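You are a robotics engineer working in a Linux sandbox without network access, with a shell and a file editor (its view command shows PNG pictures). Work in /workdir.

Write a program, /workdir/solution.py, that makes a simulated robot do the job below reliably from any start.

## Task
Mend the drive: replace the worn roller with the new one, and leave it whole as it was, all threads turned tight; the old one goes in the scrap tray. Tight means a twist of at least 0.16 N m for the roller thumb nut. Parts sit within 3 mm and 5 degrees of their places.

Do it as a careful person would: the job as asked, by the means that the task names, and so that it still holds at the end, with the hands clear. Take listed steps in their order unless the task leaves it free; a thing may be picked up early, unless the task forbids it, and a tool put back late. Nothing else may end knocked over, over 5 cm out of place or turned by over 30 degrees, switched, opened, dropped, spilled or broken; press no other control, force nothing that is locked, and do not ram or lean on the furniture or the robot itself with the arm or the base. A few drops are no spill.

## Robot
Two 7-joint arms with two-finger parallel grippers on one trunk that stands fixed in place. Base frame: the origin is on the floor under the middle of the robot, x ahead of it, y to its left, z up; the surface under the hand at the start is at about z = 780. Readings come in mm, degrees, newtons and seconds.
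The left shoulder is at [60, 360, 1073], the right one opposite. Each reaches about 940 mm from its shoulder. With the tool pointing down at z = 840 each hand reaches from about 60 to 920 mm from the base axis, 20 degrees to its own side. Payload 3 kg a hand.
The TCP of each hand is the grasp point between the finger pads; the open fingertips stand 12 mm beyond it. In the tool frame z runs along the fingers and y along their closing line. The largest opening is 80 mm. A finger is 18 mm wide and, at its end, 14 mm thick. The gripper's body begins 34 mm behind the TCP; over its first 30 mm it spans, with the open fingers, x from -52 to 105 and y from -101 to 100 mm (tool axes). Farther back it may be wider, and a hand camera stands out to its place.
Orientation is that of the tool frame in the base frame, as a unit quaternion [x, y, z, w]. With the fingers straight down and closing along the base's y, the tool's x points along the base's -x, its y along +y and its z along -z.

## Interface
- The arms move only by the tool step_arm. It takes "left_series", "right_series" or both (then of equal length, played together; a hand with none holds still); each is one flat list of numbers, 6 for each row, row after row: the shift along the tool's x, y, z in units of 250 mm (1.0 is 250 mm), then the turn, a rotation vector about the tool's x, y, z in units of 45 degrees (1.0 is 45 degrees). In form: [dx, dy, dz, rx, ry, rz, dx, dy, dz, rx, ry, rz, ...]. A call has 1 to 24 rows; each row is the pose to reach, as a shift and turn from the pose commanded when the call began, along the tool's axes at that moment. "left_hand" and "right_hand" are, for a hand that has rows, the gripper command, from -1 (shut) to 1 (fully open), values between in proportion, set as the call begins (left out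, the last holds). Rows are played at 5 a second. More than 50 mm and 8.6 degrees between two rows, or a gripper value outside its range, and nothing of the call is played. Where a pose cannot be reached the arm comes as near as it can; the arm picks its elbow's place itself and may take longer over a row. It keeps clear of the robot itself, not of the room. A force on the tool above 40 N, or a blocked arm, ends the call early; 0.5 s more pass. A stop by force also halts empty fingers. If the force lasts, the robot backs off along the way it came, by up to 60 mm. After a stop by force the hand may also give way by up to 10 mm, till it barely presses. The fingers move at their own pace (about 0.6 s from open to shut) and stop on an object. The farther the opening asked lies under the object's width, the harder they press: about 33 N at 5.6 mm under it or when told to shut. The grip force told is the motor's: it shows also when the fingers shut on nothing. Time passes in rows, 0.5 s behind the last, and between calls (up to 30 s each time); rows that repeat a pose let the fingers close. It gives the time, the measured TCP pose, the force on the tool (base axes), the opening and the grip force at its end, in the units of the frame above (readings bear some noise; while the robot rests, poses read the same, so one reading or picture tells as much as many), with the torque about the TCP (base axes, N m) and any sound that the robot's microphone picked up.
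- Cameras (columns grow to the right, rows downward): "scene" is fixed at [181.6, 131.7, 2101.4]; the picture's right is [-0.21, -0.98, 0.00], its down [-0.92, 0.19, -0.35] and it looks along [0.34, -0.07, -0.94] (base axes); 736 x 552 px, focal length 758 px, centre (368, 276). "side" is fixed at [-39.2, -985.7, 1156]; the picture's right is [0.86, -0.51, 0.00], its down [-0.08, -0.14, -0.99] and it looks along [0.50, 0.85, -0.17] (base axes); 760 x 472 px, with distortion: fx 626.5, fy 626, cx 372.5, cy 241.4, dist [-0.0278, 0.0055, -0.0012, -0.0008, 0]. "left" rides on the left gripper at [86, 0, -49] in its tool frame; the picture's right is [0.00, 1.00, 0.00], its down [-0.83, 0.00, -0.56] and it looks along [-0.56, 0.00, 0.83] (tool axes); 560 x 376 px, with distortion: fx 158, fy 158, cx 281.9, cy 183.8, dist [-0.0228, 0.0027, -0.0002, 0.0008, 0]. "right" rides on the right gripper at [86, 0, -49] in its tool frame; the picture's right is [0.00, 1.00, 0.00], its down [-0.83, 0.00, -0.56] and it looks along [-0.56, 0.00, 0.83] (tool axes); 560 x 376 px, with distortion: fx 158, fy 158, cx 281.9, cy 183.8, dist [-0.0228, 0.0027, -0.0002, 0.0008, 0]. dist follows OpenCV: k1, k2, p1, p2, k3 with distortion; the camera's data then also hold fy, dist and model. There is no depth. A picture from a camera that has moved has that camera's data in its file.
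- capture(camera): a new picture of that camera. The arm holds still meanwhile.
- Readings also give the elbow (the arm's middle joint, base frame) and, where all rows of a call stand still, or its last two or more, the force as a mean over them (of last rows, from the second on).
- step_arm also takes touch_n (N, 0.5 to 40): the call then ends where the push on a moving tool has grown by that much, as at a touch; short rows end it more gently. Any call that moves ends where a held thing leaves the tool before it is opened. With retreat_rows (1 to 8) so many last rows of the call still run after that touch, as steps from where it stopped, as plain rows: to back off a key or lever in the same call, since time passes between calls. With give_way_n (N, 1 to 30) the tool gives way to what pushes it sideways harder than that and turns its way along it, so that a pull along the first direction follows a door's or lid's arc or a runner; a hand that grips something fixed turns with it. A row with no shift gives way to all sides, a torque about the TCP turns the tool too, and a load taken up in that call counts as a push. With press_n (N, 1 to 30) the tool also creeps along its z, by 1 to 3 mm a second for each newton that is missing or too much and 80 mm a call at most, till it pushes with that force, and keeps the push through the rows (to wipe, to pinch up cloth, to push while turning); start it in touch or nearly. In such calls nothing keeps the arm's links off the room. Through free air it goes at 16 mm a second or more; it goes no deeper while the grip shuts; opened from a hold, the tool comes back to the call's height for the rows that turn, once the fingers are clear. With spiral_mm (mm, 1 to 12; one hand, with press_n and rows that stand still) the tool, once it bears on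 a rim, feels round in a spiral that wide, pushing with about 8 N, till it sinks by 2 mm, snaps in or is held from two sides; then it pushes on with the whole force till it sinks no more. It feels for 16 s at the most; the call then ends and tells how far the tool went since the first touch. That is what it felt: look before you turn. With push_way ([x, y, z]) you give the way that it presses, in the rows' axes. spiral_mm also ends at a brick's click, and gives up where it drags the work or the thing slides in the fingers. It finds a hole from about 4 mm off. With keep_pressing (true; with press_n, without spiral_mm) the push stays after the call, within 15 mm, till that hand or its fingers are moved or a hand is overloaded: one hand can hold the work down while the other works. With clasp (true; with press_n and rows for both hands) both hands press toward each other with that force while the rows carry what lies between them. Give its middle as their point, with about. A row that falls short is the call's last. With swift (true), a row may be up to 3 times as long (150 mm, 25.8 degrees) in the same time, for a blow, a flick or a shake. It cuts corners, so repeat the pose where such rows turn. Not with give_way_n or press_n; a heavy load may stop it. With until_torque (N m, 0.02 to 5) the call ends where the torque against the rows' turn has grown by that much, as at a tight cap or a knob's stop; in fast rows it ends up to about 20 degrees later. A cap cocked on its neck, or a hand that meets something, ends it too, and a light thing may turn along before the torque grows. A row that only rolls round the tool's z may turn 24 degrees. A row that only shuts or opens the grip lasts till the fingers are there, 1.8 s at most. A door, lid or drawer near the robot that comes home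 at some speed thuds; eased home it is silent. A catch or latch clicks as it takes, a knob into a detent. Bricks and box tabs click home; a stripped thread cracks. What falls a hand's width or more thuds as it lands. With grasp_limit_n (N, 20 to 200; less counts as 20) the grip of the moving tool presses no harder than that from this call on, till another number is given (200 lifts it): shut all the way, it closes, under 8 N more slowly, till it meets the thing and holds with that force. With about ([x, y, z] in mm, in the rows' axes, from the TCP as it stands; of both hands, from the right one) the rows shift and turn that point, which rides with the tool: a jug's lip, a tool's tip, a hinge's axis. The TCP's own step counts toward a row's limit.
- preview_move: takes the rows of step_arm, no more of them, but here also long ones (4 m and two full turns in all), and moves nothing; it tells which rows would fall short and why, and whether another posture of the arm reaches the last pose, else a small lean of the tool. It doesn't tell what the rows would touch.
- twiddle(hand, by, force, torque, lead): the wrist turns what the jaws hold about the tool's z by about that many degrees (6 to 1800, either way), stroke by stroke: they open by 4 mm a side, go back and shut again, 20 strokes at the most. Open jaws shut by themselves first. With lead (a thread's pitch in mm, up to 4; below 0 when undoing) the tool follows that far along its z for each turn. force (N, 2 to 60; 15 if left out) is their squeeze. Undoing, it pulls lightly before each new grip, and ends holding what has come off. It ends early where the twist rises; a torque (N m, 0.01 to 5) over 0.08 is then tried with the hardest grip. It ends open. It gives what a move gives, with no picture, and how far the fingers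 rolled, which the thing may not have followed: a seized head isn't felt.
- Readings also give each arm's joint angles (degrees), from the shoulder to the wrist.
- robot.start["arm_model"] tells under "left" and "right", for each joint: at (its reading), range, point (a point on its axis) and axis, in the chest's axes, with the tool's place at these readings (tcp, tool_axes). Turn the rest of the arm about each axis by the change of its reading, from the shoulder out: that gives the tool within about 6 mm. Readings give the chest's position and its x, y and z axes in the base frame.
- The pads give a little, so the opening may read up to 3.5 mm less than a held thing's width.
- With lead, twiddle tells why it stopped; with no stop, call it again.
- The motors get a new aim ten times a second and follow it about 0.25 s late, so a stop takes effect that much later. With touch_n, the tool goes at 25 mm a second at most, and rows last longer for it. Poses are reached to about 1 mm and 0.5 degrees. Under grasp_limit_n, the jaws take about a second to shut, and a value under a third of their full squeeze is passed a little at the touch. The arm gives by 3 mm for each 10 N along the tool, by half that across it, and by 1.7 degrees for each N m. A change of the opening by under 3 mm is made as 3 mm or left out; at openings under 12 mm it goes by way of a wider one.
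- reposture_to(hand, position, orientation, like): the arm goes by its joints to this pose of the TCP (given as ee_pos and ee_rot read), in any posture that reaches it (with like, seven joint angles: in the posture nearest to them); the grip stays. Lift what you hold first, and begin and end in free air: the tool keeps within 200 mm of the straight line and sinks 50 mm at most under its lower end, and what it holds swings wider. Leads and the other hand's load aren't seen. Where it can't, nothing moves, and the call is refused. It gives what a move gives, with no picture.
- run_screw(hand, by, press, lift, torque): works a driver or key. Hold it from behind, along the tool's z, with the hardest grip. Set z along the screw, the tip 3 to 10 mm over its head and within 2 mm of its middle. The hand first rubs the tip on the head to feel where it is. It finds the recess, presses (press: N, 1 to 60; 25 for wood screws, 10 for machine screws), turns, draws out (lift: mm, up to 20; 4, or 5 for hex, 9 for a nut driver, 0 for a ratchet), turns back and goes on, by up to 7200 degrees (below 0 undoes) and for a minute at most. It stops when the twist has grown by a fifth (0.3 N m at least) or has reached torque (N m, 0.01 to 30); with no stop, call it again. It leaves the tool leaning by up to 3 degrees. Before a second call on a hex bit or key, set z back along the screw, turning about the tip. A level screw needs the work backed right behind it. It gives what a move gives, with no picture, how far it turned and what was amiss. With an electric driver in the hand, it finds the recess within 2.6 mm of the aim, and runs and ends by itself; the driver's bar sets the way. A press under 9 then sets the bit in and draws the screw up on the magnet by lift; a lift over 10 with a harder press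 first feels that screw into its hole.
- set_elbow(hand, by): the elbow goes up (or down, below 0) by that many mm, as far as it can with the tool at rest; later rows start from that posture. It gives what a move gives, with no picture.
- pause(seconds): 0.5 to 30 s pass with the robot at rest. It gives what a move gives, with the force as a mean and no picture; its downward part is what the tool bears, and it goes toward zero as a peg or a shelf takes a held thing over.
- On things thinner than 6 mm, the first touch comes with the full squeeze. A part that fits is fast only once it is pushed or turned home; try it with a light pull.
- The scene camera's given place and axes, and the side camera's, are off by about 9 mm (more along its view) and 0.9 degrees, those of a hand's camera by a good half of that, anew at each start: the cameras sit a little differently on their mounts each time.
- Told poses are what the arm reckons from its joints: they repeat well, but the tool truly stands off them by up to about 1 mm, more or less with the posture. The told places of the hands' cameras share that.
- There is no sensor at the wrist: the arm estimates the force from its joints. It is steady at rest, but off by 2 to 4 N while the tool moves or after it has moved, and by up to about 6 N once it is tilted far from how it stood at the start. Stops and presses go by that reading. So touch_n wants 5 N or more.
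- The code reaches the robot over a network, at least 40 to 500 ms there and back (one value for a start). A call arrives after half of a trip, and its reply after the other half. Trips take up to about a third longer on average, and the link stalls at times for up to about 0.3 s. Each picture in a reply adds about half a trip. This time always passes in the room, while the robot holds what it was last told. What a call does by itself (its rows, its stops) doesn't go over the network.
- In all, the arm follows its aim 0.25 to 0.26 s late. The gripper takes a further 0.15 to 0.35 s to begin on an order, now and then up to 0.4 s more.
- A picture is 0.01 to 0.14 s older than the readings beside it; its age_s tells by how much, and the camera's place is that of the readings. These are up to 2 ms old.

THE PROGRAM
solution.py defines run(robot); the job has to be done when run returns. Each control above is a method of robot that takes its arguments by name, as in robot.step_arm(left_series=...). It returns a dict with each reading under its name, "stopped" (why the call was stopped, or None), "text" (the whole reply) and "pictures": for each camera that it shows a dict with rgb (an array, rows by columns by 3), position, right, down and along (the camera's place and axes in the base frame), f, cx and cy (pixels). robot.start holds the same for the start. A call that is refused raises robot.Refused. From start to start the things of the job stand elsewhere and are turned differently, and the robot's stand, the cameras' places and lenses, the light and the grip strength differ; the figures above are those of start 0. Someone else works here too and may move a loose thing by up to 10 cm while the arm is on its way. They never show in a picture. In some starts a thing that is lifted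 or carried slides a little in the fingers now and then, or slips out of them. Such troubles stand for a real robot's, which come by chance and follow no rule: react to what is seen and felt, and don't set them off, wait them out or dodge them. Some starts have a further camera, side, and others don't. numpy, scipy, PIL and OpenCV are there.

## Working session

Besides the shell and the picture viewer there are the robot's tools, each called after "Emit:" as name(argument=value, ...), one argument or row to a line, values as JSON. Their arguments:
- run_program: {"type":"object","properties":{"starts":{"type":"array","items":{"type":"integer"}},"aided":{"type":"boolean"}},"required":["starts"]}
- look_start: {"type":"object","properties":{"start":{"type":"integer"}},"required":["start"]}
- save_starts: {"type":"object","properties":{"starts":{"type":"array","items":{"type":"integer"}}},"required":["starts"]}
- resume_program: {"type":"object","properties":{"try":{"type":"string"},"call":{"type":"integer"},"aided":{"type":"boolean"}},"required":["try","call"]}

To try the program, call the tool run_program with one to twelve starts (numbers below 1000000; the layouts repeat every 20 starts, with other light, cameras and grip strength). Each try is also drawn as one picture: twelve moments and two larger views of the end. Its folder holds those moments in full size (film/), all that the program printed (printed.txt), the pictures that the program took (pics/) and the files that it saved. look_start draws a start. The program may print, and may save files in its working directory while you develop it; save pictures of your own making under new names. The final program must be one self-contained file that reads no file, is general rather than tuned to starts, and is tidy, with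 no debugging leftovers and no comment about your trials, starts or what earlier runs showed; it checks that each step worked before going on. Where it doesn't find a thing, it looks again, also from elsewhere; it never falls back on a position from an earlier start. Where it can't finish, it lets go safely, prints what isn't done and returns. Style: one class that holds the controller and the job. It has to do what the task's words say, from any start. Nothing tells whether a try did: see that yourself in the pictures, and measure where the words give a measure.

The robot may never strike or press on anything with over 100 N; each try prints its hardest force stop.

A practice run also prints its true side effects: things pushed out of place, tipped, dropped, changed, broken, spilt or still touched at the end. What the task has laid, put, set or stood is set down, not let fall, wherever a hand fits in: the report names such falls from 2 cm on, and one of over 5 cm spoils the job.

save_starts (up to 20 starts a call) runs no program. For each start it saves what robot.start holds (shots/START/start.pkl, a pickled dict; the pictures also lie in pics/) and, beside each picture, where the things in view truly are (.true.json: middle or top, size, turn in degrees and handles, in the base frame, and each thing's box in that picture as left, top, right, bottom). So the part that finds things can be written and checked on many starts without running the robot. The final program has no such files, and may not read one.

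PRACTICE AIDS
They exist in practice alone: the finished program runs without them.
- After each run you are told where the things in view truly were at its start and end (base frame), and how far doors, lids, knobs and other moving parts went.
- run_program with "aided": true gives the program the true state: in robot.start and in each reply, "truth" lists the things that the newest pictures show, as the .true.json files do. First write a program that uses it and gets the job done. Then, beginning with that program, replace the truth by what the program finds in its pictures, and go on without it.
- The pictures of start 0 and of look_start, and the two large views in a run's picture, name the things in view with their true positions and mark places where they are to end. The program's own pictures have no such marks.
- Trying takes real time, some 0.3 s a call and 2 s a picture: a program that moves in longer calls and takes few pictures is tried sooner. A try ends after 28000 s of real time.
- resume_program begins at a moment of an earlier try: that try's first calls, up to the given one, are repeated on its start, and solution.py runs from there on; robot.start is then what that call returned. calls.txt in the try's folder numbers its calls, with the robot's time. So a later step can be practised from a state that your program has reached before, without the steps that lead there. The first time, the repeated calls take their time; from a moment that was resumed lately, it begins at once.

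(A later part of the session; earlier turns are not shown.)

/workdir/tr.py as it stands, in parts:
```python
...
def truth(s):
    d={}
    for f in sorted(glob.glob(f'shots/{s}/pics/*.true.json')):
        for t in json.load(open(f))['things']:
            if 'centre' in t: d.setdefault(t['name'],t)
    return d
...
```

View /workdir/v/sc0.png

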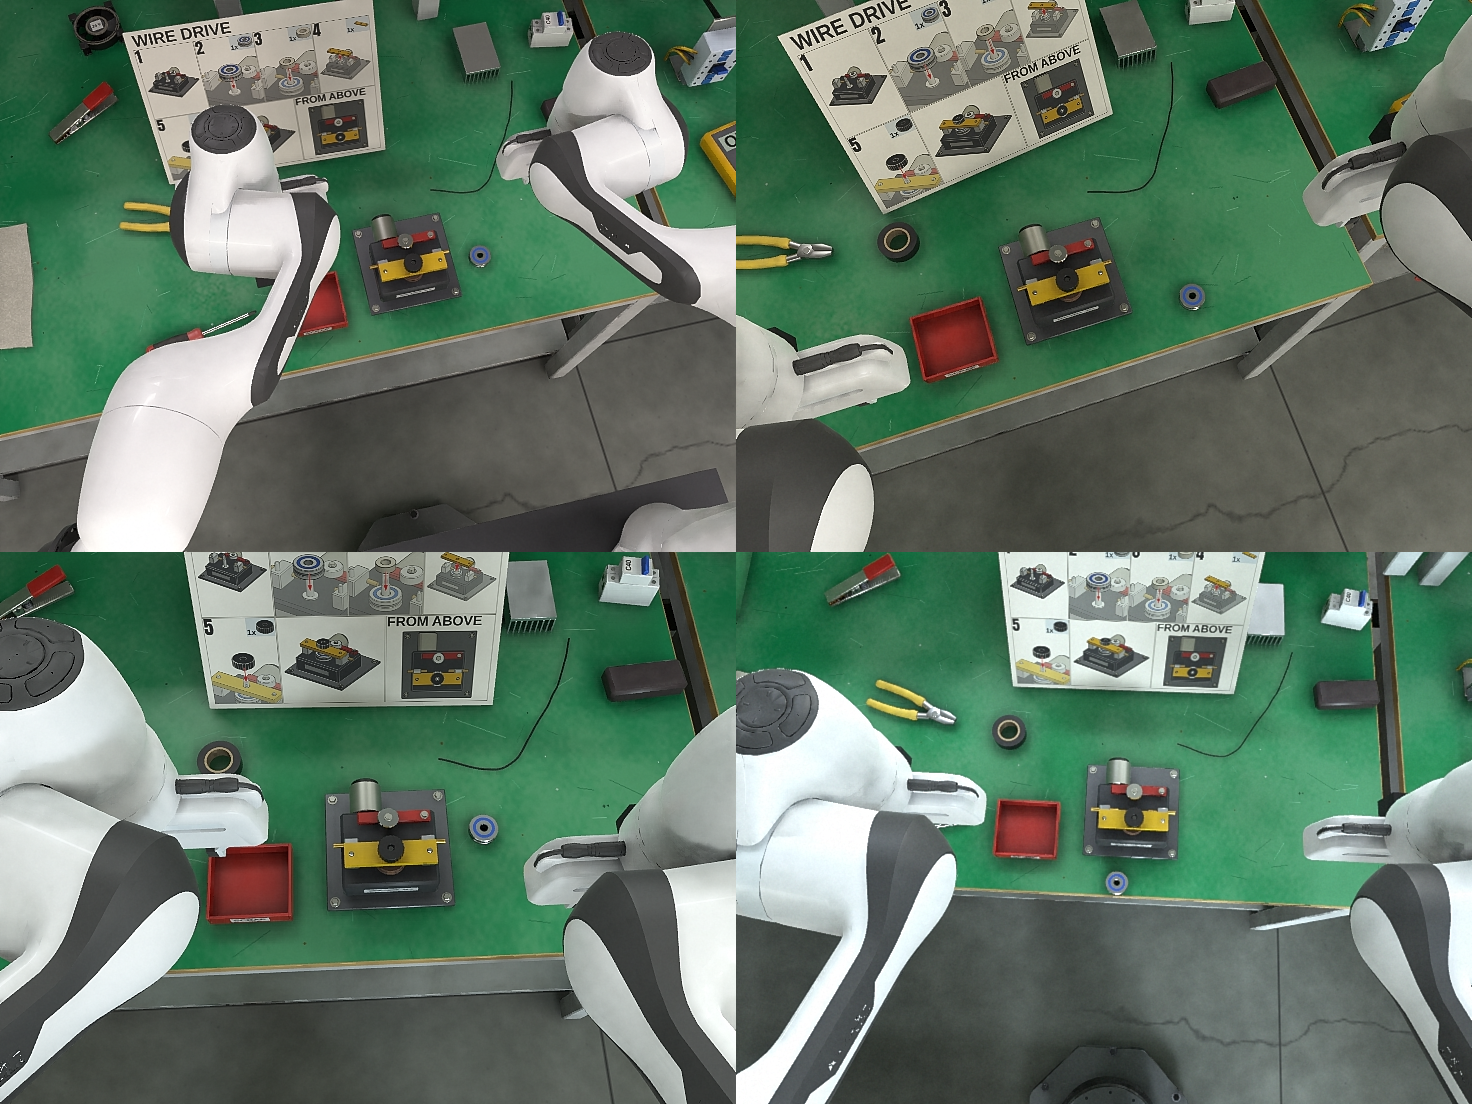

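View /workdir/v/sc12.png

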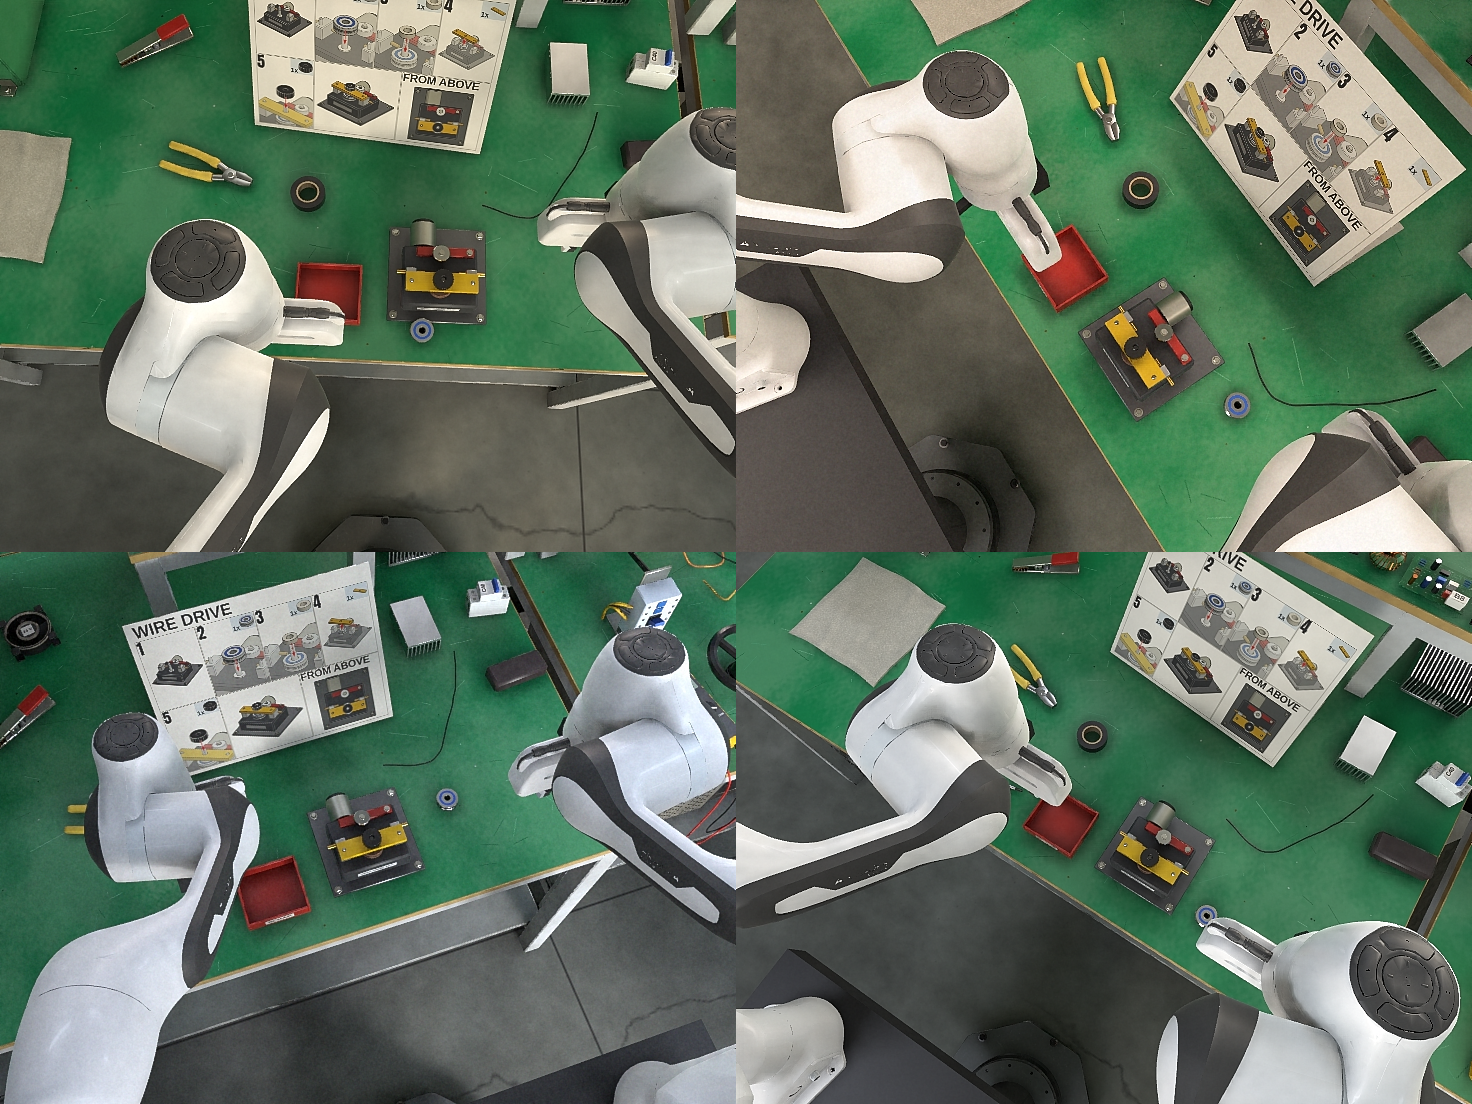

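```bash
cd /workdir; python3 -c "
import pickle,numpy as np,cv2
from PIL import Image
st=pickle.load(open(f'shots/2/start.pkl','rb'))
im=st['pictures']['scene']['rgb']
Image.fromarray(cv2.resize(im[0:160,180:520],None,fx=4,fy=4,interpolation=cv2.INTER_CUBIC)).save('v/a.png')
Image.fromarray(cv2.resize(im[210:380,300:520],None,fx=6,fy=6,interpolation=cv2.INTER_CUBIC)).save('v/b.png')
"
```

```text
(no output)
```

View /workdir/v/a.png

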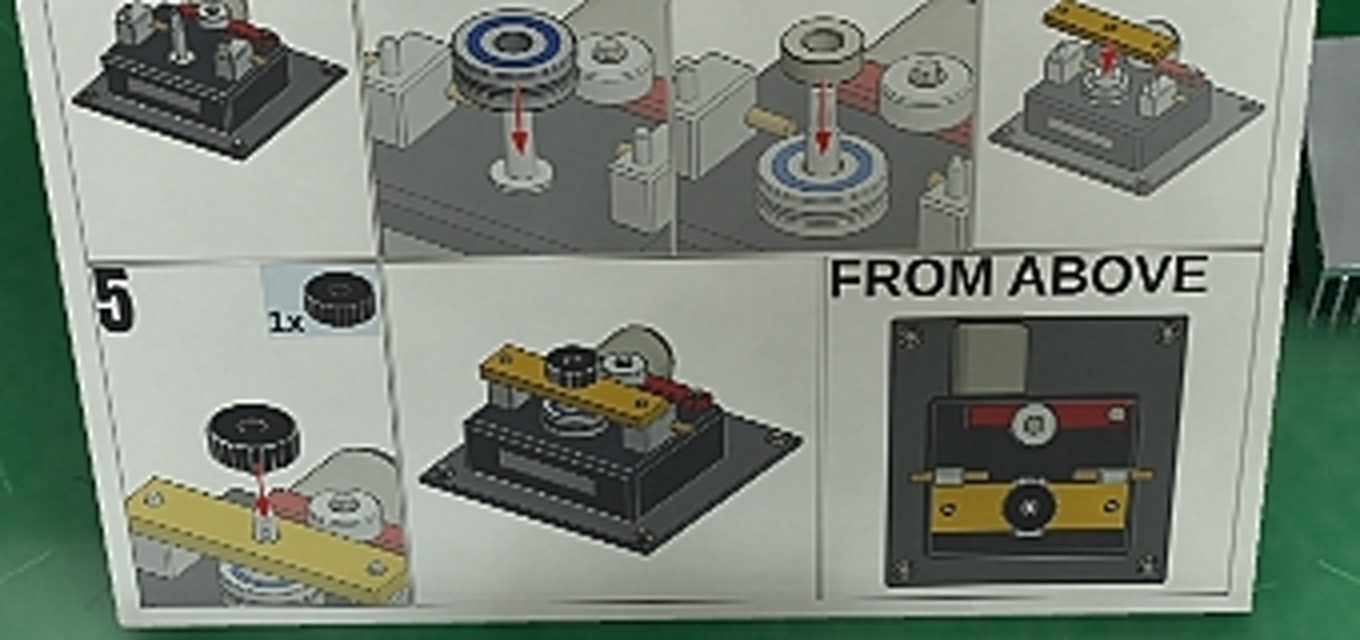

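View /workdir/v/b.png

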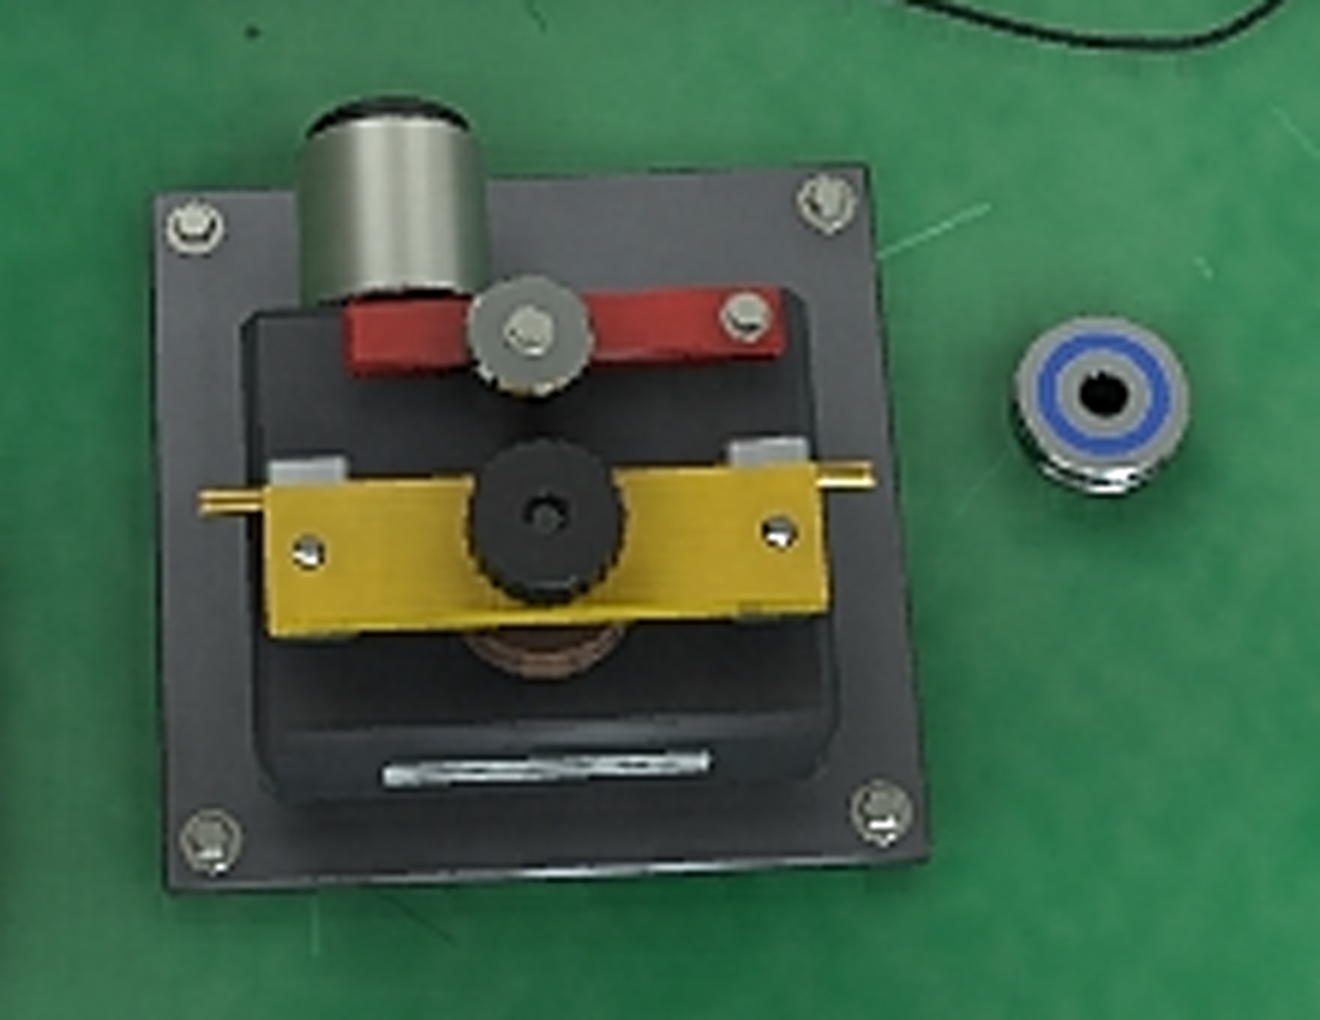

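View /workdir/v/sc4.png

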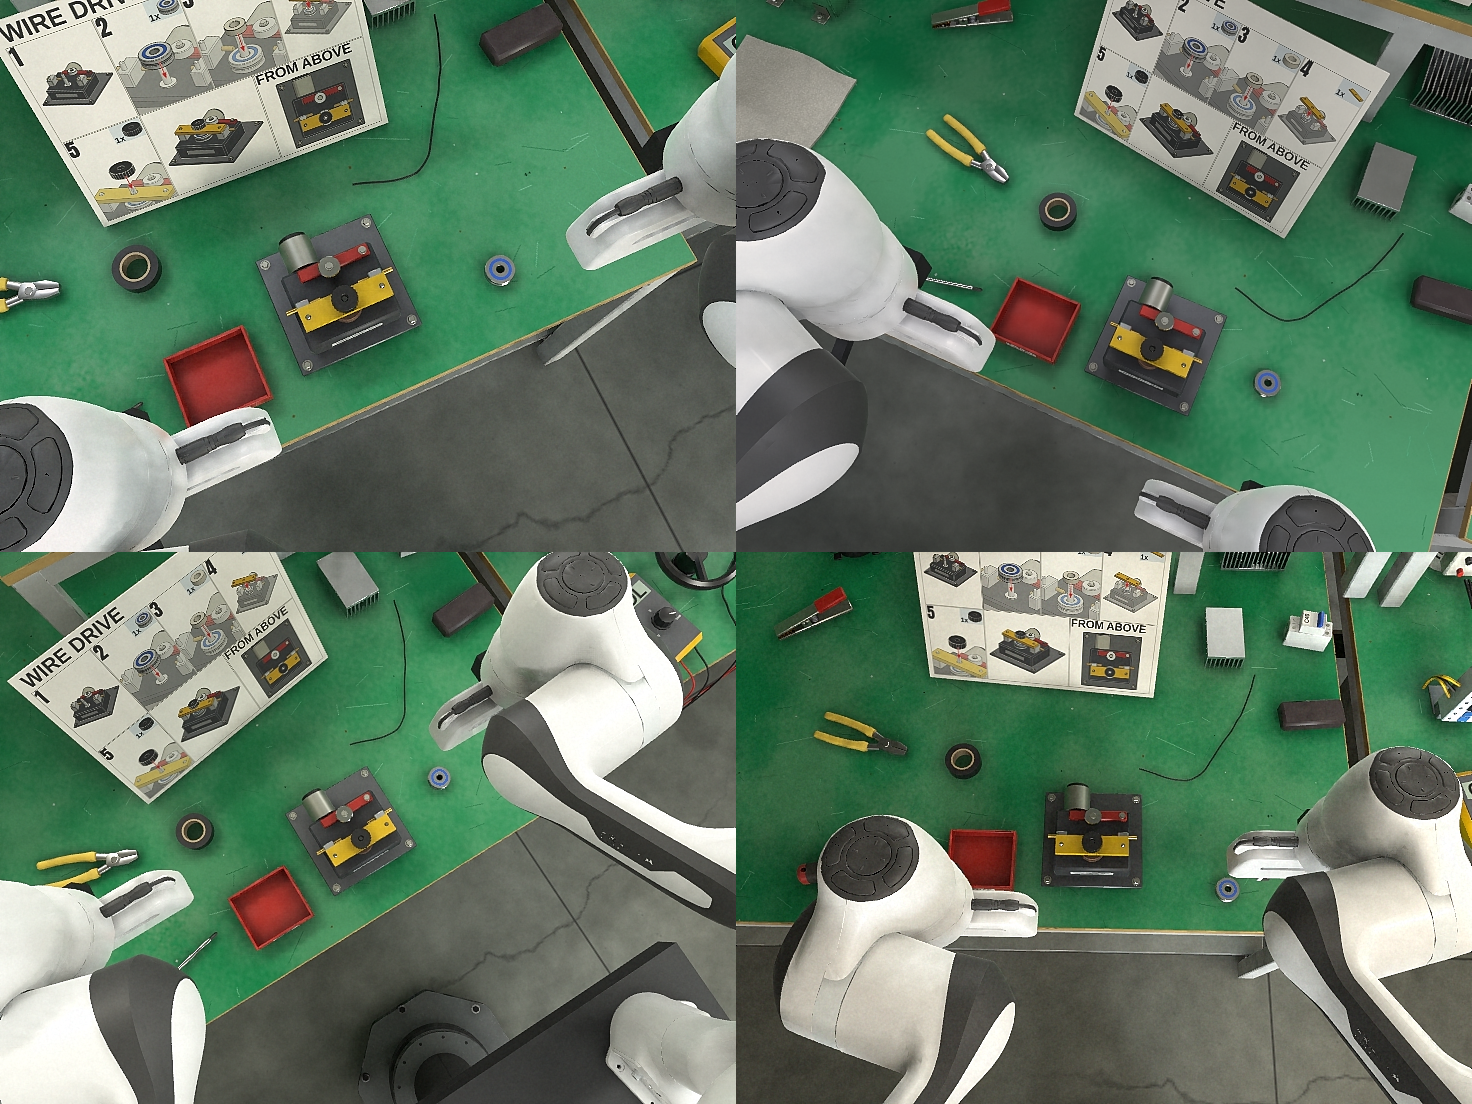

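View /workdir/v/sc16.png

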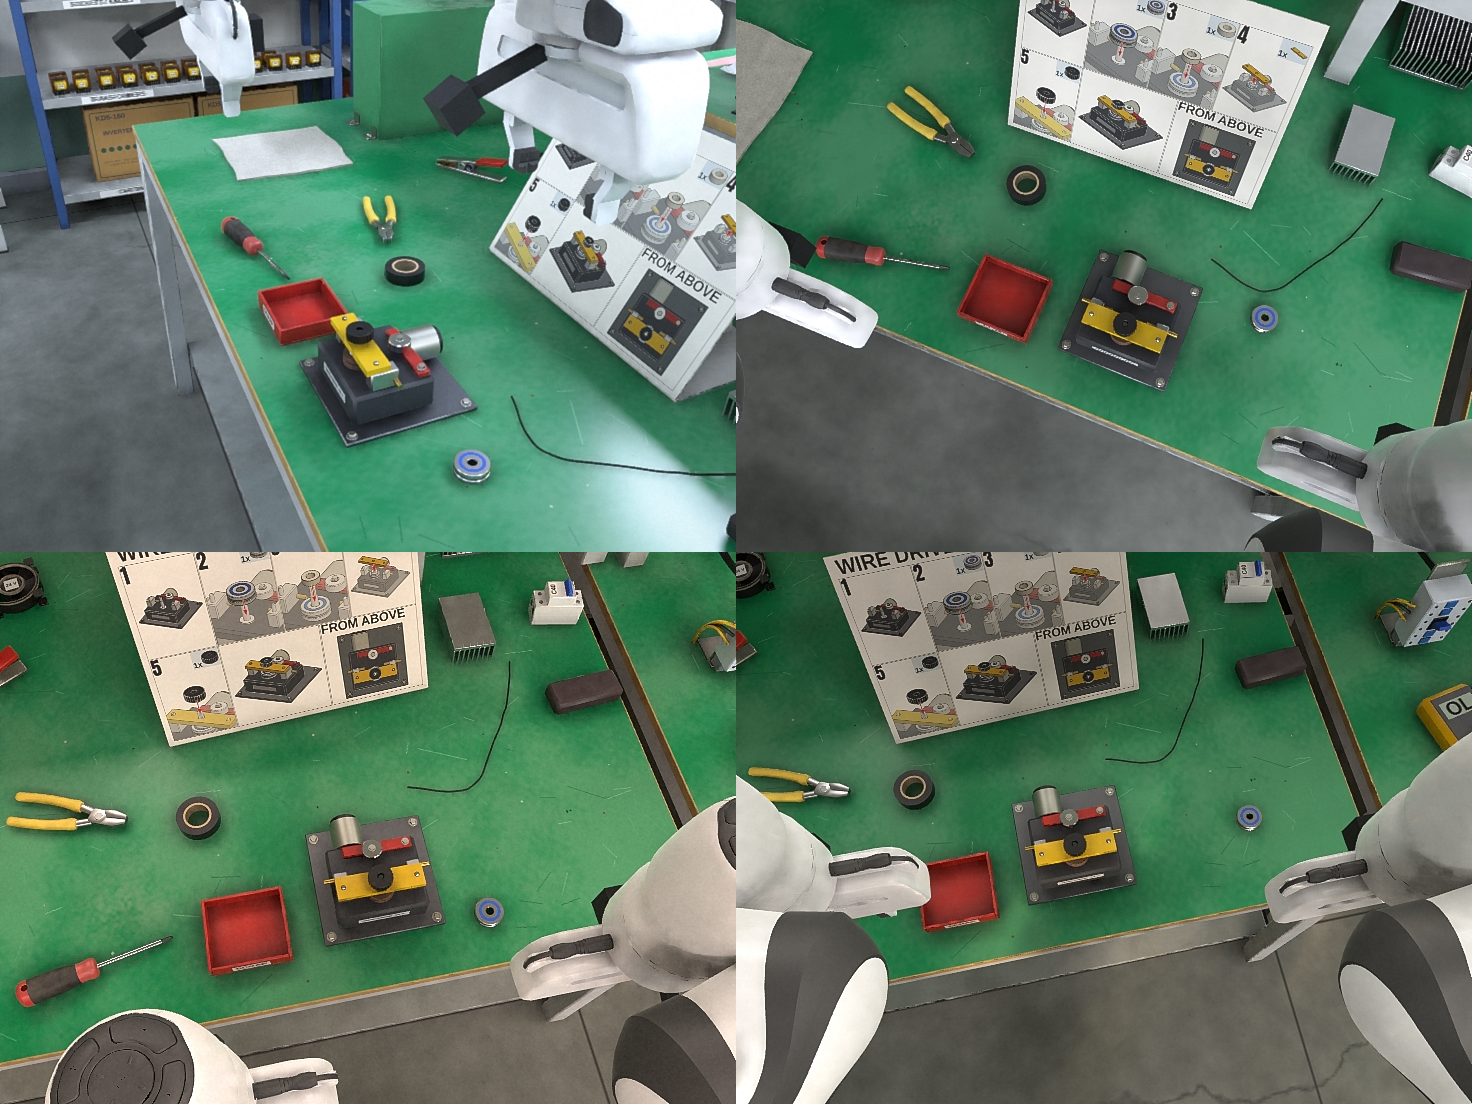

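```bash
cd /workdir; mkdir -p dev; cat > dev/lib.py <<'E'
import numpy as np, cv2, pickle, time
from scipy.spatial.transform import Rotation as Rot

def down(yaw=0.0, pitch=0.0):
    return Rot.from_euler('z', yaw, degrees=True) * Rot.from_quat([0, 1, 0, 0]) * Rot.from_euler('y', pitch, degrees=True)

class Dev:
    def __init__(self, robot):
        self.r = robot; self.s = robot.start; self.log = []; self.truth = {}
        self.take(robot.start, 'start')
    def take(self, rep, what=''):
        self.s = rep
        for t in rep.get('truth', []) or []:
            if 'centre' in t: self.truth[t['name']] = t
        return rep
    def show(self, tag, h='right'):
        s = self.s
        print(tag, 't', s['time_s'], 'pos', s[h+'_ee_pos'], 'rot', s[h+'_ee_rot'], 'F', s[h+'_force'], 'M', s[h+'_moment'], 'w', s[h+'_grip_width'], s[h+'_grip_force'], 'stop', s['stopped'], 'j7', s[h+'_joint angles'][6])
        extra = [l for l in s['text'].split('\n') if not l.startswith(('left_', 'right_', 'chest', 'time_s'))]
        if extra: print('    ', extra)
    def pose(self, h):
        return np.array(self.s[h+'_ee_pos'], float), Rot.from_quat(self.s[h+'_ee_rot'])
    def step(self, h, rows, grip=None, **kw):
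        a = {h+'_series': [float(v) for r in rows for v in r]}
        if grip is not None: a[h+'_hand'] = float(np.clip(grip/40-1, -1, 1))
        return self.take(self.r.step_arm(**a, **kw))
    def move(self, h, p=None, R=None, grip=None, mm=45, deg=8, hold=0, **kw):
        p0, R0 = self.pose(h)
        p = p0 if p is None else np.array(p, float); R = R0 if R is None else R
        while True:
            d = R0.inv().apply(p-p0); w = (R0.inv()*R).as_rotvec(degrees=True)
            n = int(max(1, np.ceil(np.linalg.norm(d)/mm), np.ceil(np.linalg.norm(w)/deg)))
            m = min(n, 24-hold)
            rows = [np.r_[d/250, w/45]*(i+1)/n for i in range(m)]
            rep = self.step(h, rows+[rows[-1]]*hold, grip, **kw)
            if m == n or rep['stopped']: return rep
            p0, R0 = self.pose(h)
    def grip(self, h, w, **kw):
        return self.step(h, [np.zeros(6)], w, **kw)
    def snap(self, cam, tag=''):
        rep = self.take(self.r.capture(camera=cam))
        self.log.append((tag, cam, rep))
        return rep['pictures'][cam]
    def save(self):
        pickle.dump(self.log, open('log.pkl', 'wb'))
E
cat > dev/e1.py <<'E'
def run(robot):
    d = Dev(robot); h='right'
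    c = np.array(d.truth['roller thumb nut']['centre'])
    d.move('left', [500, 400, 1100]); d.show('left', 'left'); print(d.s['pictures'].keys(), d.s.keys())
    for yaw, z in [(0, 1000), (0, 940), (0, 900), (90, 900), (90, 940), (-90, 940), (-90, 900)]:
        if yaw == -90 and z == 940: d.move(h, None, down(0))
        d.move(h, [c[0], c[1], z], down(yaw)); d.show(f'{yaw} {z}')
        d.snap(h, f'{yaw} {z}')
    d.move(h, [c[0], c[1], 950], down(0))
    for w in [60, 40, 20, 0]:
        d.grip(h, w); d.show('grip'); d.snap(h, f'w{w}')
    d.grip(h, 80)
    d.move(h, [c[0]-100, c[1], 900], down(0, -25)); d.show('pitch'); d.snap(h, 'pitch')
    n = np.array(d.truth['new roller']['centre'])
    d.move(h, [n[0], n[1], 950], down(0))
    d.move(h, [n[0], n[1]-30, 830], down(0)); d.snap(h, 'new')
    d.snap('scene'); d.snap('side')
    d.save()
E
cat dev/lib.py dev/e1.py > solution.py
```

```text
(no output)
```

Emit:
run_program(
  starts=[1],
  aided=true,
)

```text
start 1: the program crashed; ended at 5 s after 3 calls; force stops 0; side effects: none; picture: runs/002_start1/film.png
truly, at the start (base frame, mm): new roller middle [645.0, -229.0, 787.0], turned 134.0 degrees; roller spacer middle [701.0, -50.0, 848.0], turned -90.0 degrees; roller keeper middle [701.0, -50.0, 856.0], turned -90.0 degrees; roller thumb nut middle [701.0, -50.0, 869.0], turned -90.0 degrees; worn roller middle [701.0, -50.0, 837.0], turned -90.0 degrees; scrap tray top [690.0, 135.0, 784.0], turned -90.0 degrees; scrap tray middle [690.0, 135.0, 793.0], turned -90.0 degrees; cross screwdriver middle [680.0, 335.0, 795.0], turned -77.0 degrees
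truly, at the end (base frame, mm): new roller middle [645.0, -229.0, 787.0], turned 134.0 degrees; roller spacer middle [701.0, -50.0, 848.0], turned -90.0 degrees; roller keeper middle [701.0, -50.0, 856.0], turned -90.0 degrees; roller thumb nut middle [701.0, -50.0, 869.0], turned -90.0 degrees; worn roller middle [701.0, -50.0, 837.0], turned -90.0 degrees; scrap tray top [690.0, 135.0, 784.0], turned -90.0 degrees; scrap tray middle [690.0, 135.0, 793.0], turned -90.0 degrees; insulating tape middle [874.0, 183.0, 789.0], turned -111.0 degrees; cross screwdriver middle [680.0, 335.0, 795.0], turned -77.0 degrees; hook-up wire middle [928.0, -264.0, 781.0]; drive leaflet middle [1060.0, 6.0, 913.0], turned -81.0 degrees
left t 2.4 pos [500.8, 399.2, 1100.7] rot [0.0, 1.0, 0.0, 0.0] F [-3.2, 1.1, -0.1] M [-0.03, -0.37, -0.21] w 79.9 0.0 stop None j7 -3.1
     ["left joints allow a turn about the tool's z of: [250.0, -130.0]"]
dict_keys([]) dict_keys(['stopped', 'text', 'time_s', 'left_ee_pos', 'left_ee_rot', 'left_force', 'left_moment', 'left_grip_width', 'left_grip_force', 'left_joint angles', 'left_elbow', 'right_ee_pos', 'right_ee_rot', 'right_force', 'right_moment', 'right_grip_width', 'right_grip_force', 'right_joint angles', 'right_elbow', "left joints allow a turn about the tool's z of", 'chest position', 'chest axes', 'truth', 'pictures'])
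0 1000 t 4.8 pos [701.2, -49.6, 1000.3] rot [0.001, 1.0, -0.001, 0.0] F [0.0, 1.2, 1.2] M [-0.32, -0.13, -0.17] w 79.9 0.0 stop None j7 29.4
     ["right joints allow a turn about the tool's z of: [100.0, -260.0]"]
Traceback (most recent call last):
  File "solution.py", line 52, in run
    d.move(h, [c[0], c[1], z], down(yaw)); d.show(f'{yaw} {z}')
    ~~~~~~^^^^^^^^^^^^^^^^^^^^^^^^^^^^^^^
  File "solution.py", line 28, in move
    p0, R0 = self.pose(h)
             ~~~~~~~~~^^^
  File "solution.py", line 22, in pose
    return np.array(self.s[h+'_ee_pos'], float), Rot.from_quat(self.s[h+'_ee_rot'])
                    ~~~~~~^^^^^^^^^^^^^
KeyError: 'right_ee_pos'
```

```bash
cd /workdir; python3 - <<'E'
s=open('dev/lib.py').read()
s=s.replace("        self.s = rep\n","        if 'right_ee_pos' in rep: self.s = rep\n")
s=s.replace("self.log.append((tag, cam, rep))","self.log.append((tag, cam, rep, {k: v for k, v in self.s.items() if k != 'pictures'}))")
s=s.replace("not l.startswith(('left_', 'right_', 'chest', 'time_s'))","not l.startswith(('left_', 'right_', 'chest', 'time_s', 'left joints', 'right joints'))")
open('dev/lib.py','w').write(s)
E
cat dev/lib.py dev/e1.py > solution.py
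```

```text
(no output)
```

Emit:
run_program(
  starts=[1],
  aided=true,
)

```text
start 1: the program ran to its end; ended at 32 s after 33 calls; force stops 0; side effects: none; picture: runs/003_start1/film.png
truly, at the start (base frame, mm): new roller middle [645.0, -229.0, 787.0], turned 134.0 degrees; roller spacer middle [701.0, -50.0, 848.0], turned -90.0 degrees; roller keeper middle [701.0, -50.0, 856.0], turned -90.0 degrees; roller thumb nut middle [701.0, -50.0, 869.0], turned -90.0 degrees; worn roller middle [701.0, -50.0, 837.0], turned -90.0 degrees; scrap tray top [690.0, 135.0, 784.0], turned -90.0 degrees; scrap tray middle [690.0, 135.0, 793.0], turned -90.0 degrees; cross screwdriver middle [680.0, 335.0, 795.0], turned -77.0 degrees
truly, at the end (base frame, mm): new roller middle [645.0, -229.0, 787.0], turned 134.0 degrees; roller spacer middle [701.0, -50.0, 848.0], turned -90.0 degrees; roller keeper middle [701.0, -50.0, 856.0], turned -90.0 degrees; roller thumb nut middle [701.0, -50.0, 869.0], turned -90.0 degrees; worn roller middle [701.0, -50.0, 837.0], turned -90.0 degrees; scrap tray top [690.0, 135.0, 784.0], turned -90.0 degrees; hook-up wire middle [928.0, -264.0, 781.0]; cross screwdriver middle [680.0, 335.0, 795.0], turned -77.0 degrees; bit case middle [980.0, -445.0, 794.0], turned -85.0 degrees; scrap tray middle [690.0, 135.0, 793.0], turned -90.0 degrees
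left t 1.6 pos [500.1, 400.7, 1100.1] rot [0.001, 1.0, -0.002, 0.0] F [-1.7, 0.8, 0.7] M [-0.03, -0.22, -0.06] w 79.9 0.0 stop None j7 -3.5
dict_keys([]) dict_keys(['stopped', 'text', 'time_s', 'left_ee_pos', 'left_ee_rot', 'left_force', 'left_moment', 'left_grip_width', 'left_grip_force', 'left_joint angles', 'left_elbow', 'right_ee_pos', 'right_ee_rot', 'right_force', 'right_moment', 'right_grip_width', 'right_grip_force', 'right_joint angles', 'right_elbow', "left joints allow a turn about the tool's z of", 'chest position', 'chest axes', 'truth', 'pictures'])
0 1000 t 4.0 pos [701.6, -49.7, 999.9] rot [0.001, 1.0, -0.001, 0.0] F [0.6, -1.2, 0.2] M [-0.04, 0.05, -0.2] w 79.9 0.0 stop None j7 29.4
0 940 t 5.1 pos [700.6, -49.5, 940.8] rot [0.0, 1.0, 0.0, 0.001] F [0.7, 1.3, -0.2] M [-0.2, 0.06, -0.05] w 79.9 0.1 stop None j7 29.7
0 900 t 6.1 pos [701.4, -50.9, 898.9] rot [0.0, 1.0, 0.0, 0.0] F [0.3, -0.7, -0.9] M [-0.26, 0.07, -0.03] w 79.9 0.1 stop None j7 29.9
90 900 t 9.2 pos [700.6, -49.2, 900.8] rot [0.708, -0.706, -0.001, 0.001] F [0.9, 1.5, -1.1] M [-0.26, 0.31, -0.19] w 79.9 0.1 stop None j7 -53.5
90 940 t 10.2 pos [701.6, -50.5, 940.4] rot [-0.706, 0.708, -0.001, 0.002] F [-1.0, 0.6, -1.1] M [-0.26, -0.06, -0.03] w 79.9 0.1 stop None j7 -54.2
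-90 940 t 16.4 pos [701.2, -50.6, 939.9] rot [0.706, 0.708, -0.002, -0.002] F [0.9, 0.2, -0.7] M [0.05, 0.13, -0.02] w 79.9 0.1 stop None j7 113.3
-90 900 t 17.5 pos [700.3, -50.0, 899.5] rot [0.708, 0.706, 0.0, 0.002] F [-0.8, -0.2, -0.9] M [-0.14, -0.15, -0.19] w 79.9 0.1 stop None j7 114.5
grip t 21.8 pos [701.7, -49.9, 950.1] rot [-0.002, 1.0, 0.0, 0.0] F [1.0, -0.4, -0.8] M [-0.06, 0.14, -0.13] w 59.9 0.1 stop None j7 29.9
grip t 23.0 pos [701.7, -50.0, 950.1] rot [-0.002, 1.0, 0.0, 0.0] F [0.8, -0.3, -0.9] M [-0.07, 0.14, -0.13] w 40.0 0.1 stop None j7 29.9
grip t 24.3 pos [701.7, -49.9, 950.1] rot [-0.002, 1.0, 0.0, 0.0] F [0.7, -0.2, -1.0] M [-0.07, 0.11, -0.11] w 20.0 0.1 stop None j7 29.9
grip t 25.6 pos [701.7, -49.9, 950.1] rot [-0.002, 1.0, 0.0, 0.0] F [0.9, -0.3, -1.0] M [-0.07, 0.14, -0.13] w 0.0 32.8 stop None j7 29.9
pitch t 28.7 pos [600.1, -49.6, 899.9] rot [0.002, 0.976, 0.0, 0.218] F [-0.4, -1.1, 0.5] M [-0.2, -0.14, 0.13] w 79.9 0.1 stop None j7 65.2
```

```bash
cd /workdir; ls -R runs/003_start1 | head -80; cat runs/003_start1/calls.txt | head; cat > mont.py <<'E'
import sys,cv2,numpy as np,glob
def mont(ims,out,cols=2,scale=1.0,crop=None):
    L=[]
    for im in ims:
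        if isinstance(im,str): im=cv2.imread(im)
        if crop: im=im[crop[1]:crop[3],crop[0]:crop[2]]
        L.append(cv2.resize(im,None,fx=scale,fy=scale,interpolation=cv2.INTER_CUBIC))
    h=max(i.shape[0] for i in L); w=max(i.shape[1] for i in L)
    rows=(len(L)+cols-1)//cols
    o=np.zeros((rows*h,cols*w,3),np.uint8)
    for k,i in enumerate(L): o[k//cols*h:k//cols*h+i.shape[0],k%cols*w:k%cols*w+i.shape[1]]=i
    cv2.imwrite(out,o)
if __name__=='__main__':
    out,cols,scale,crop=sys.argv[1:5]
    mont(sys.argv[5:],out,int(cols),float(scale),None if crop=='-' else [int(x) for x in crop.split(',')])
E
python3 mont.py v/a.png 3 1 - runs/003_start1/pics/*right.png
```

```text
runs/003_start1:
calls.txt
film
film.png
log.pkl
pics
printed.txt
solution.py

runs/003_start1/film:
00_0s.png
01_5s.png
02_5s.png
03_10s.png
04_16s.png
05_16s.png
06_22s.png
07_22s.png
08_27s.png
09_32s.png
10_32s.png
11_32s.png

runs/003_start1/pics:
000_left.json
000_left.png
000_right.json
000_right.png
000_scene.json
000_scene.png
000_side.json
000_side.png
003_right.json
003_right.png
006_right.json
006_right.png
008_right.json
008_right.png
010_right.json
010_right.png
013_right.json
013_right.png
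017_right.json
017_right.png
019_right.json
019_right.png
023_right.json
023_right.png
025_right.json
025_right.png
027_right.json
027_right.png
029_right.json
029_right.png
033_right.json
033_right.png
036_right.json
036_right.png
037_scene.json
037_scene.png
038_side.json
038_side.png
1 1.6 s step_arm
2 4.0 s step_arm
3 4.1 s capture
4 5.1 s step_arm
5 5.1 s capture
6 6.1 s step_arm
7 6.2 s capture
8 9.2 s step_arm
9 9.2 s capture
10 10.2 s step_arm
```

View /workdir/v/a.png

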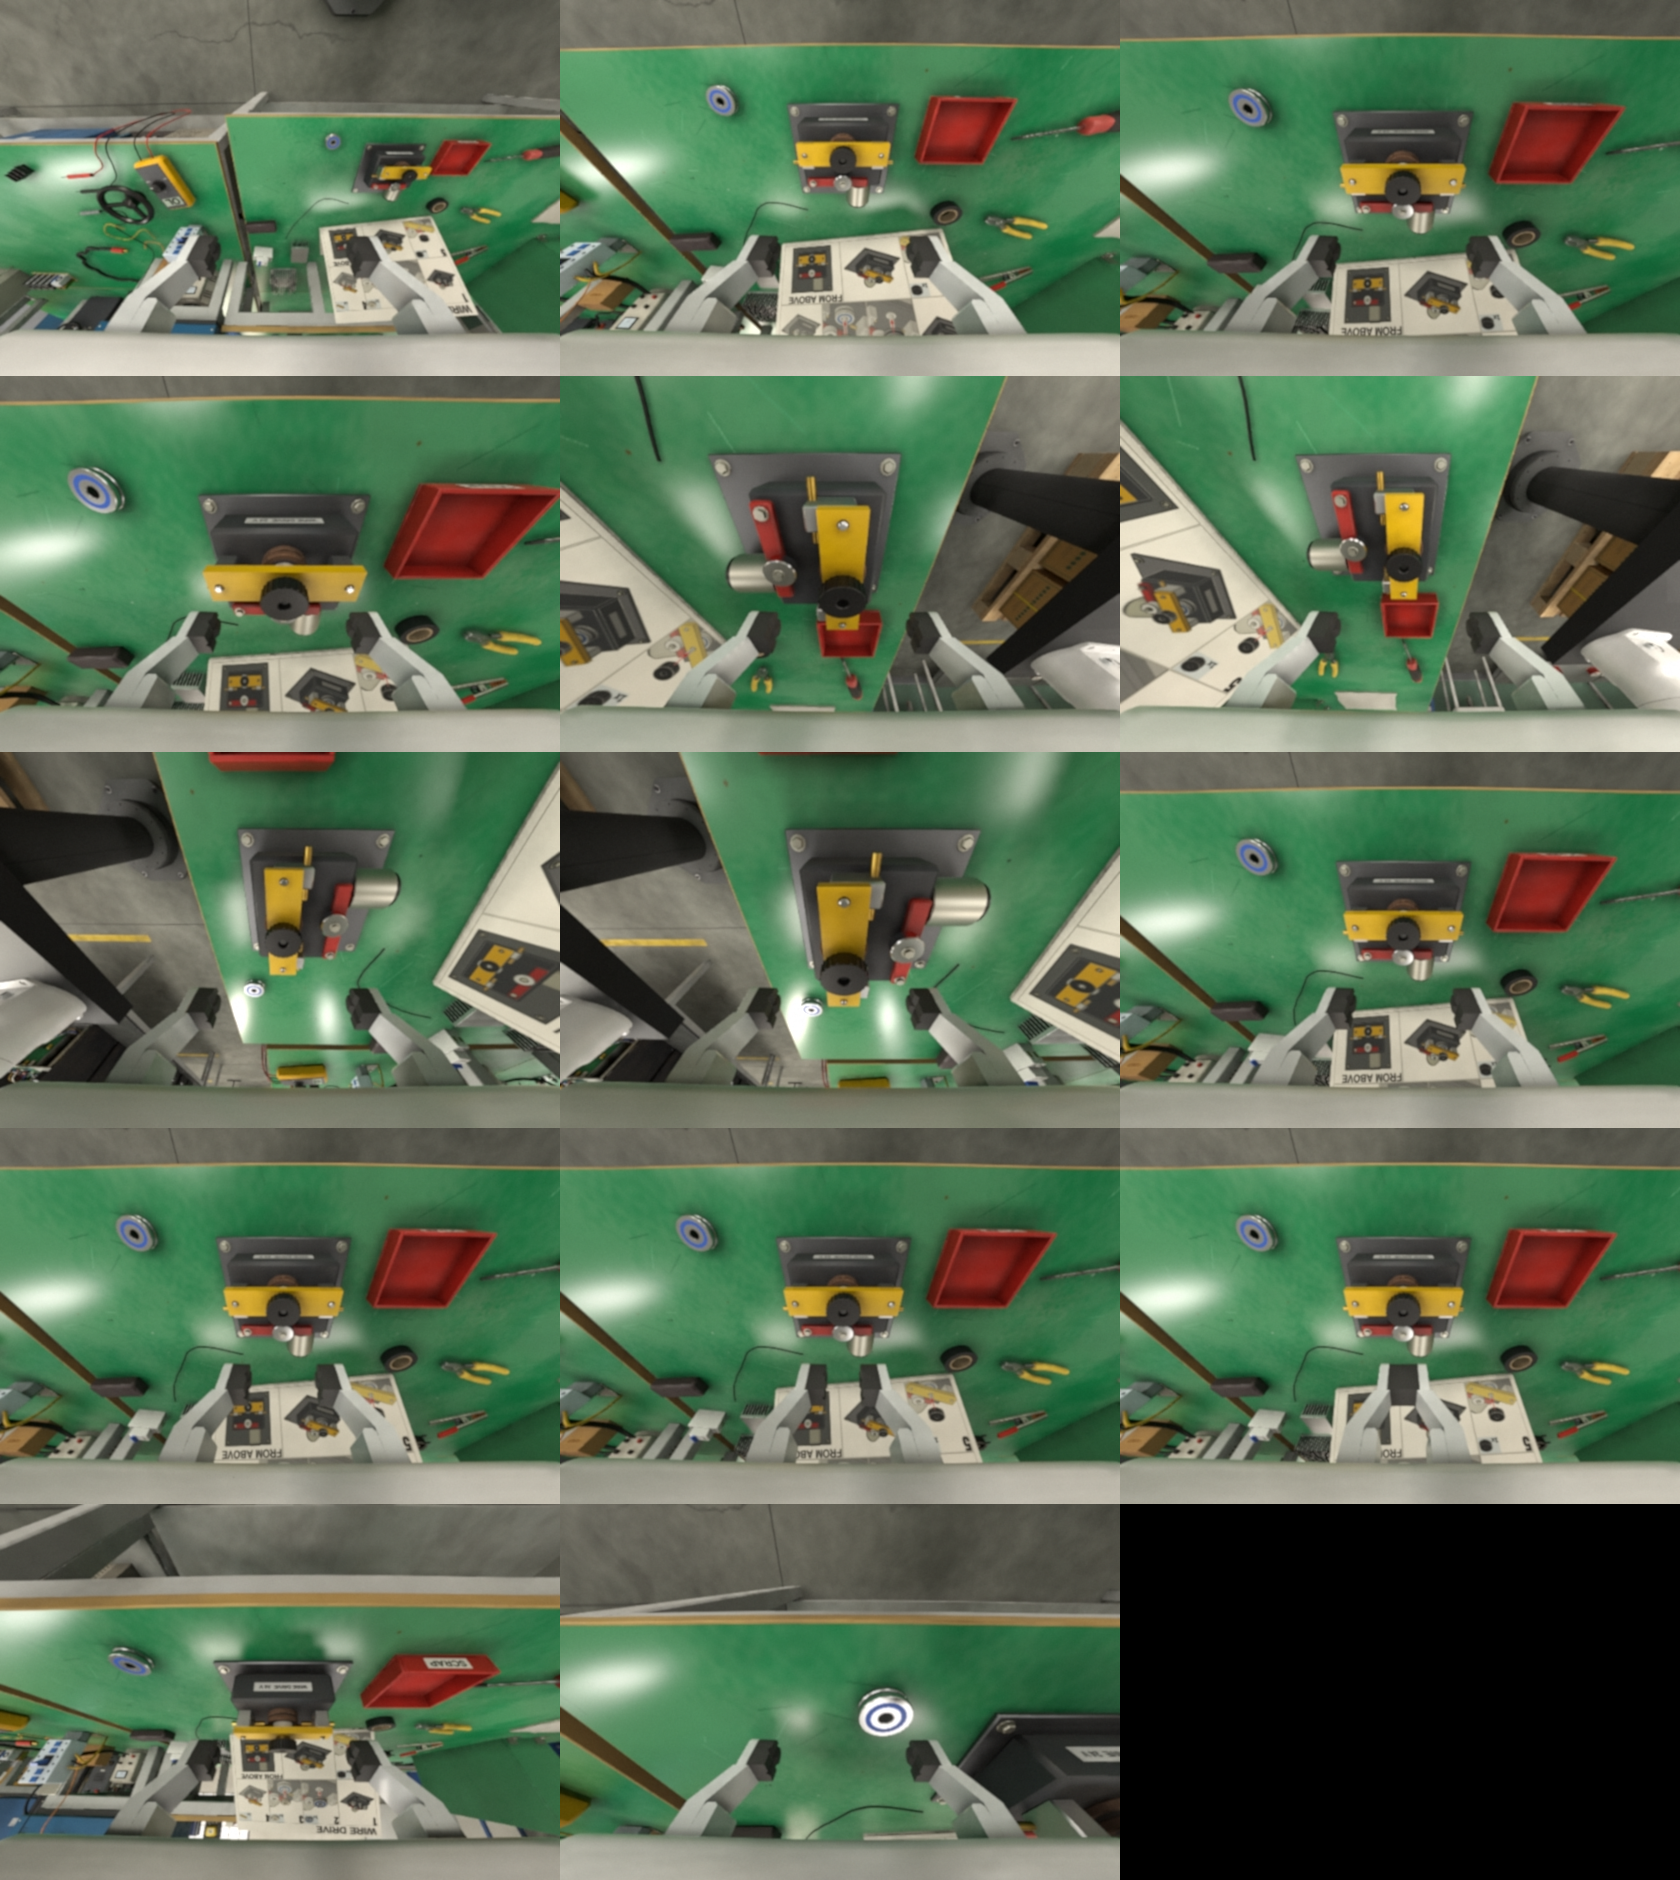

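```bash
cd /workdir; P=runs/003_start1/pics; python3 mont.py v/a.png 2 3 170,70,400,290 $P/008_right.png $P/010_right.png $P/033_right.png $P/029_right.png
```

```text
(no output)
```

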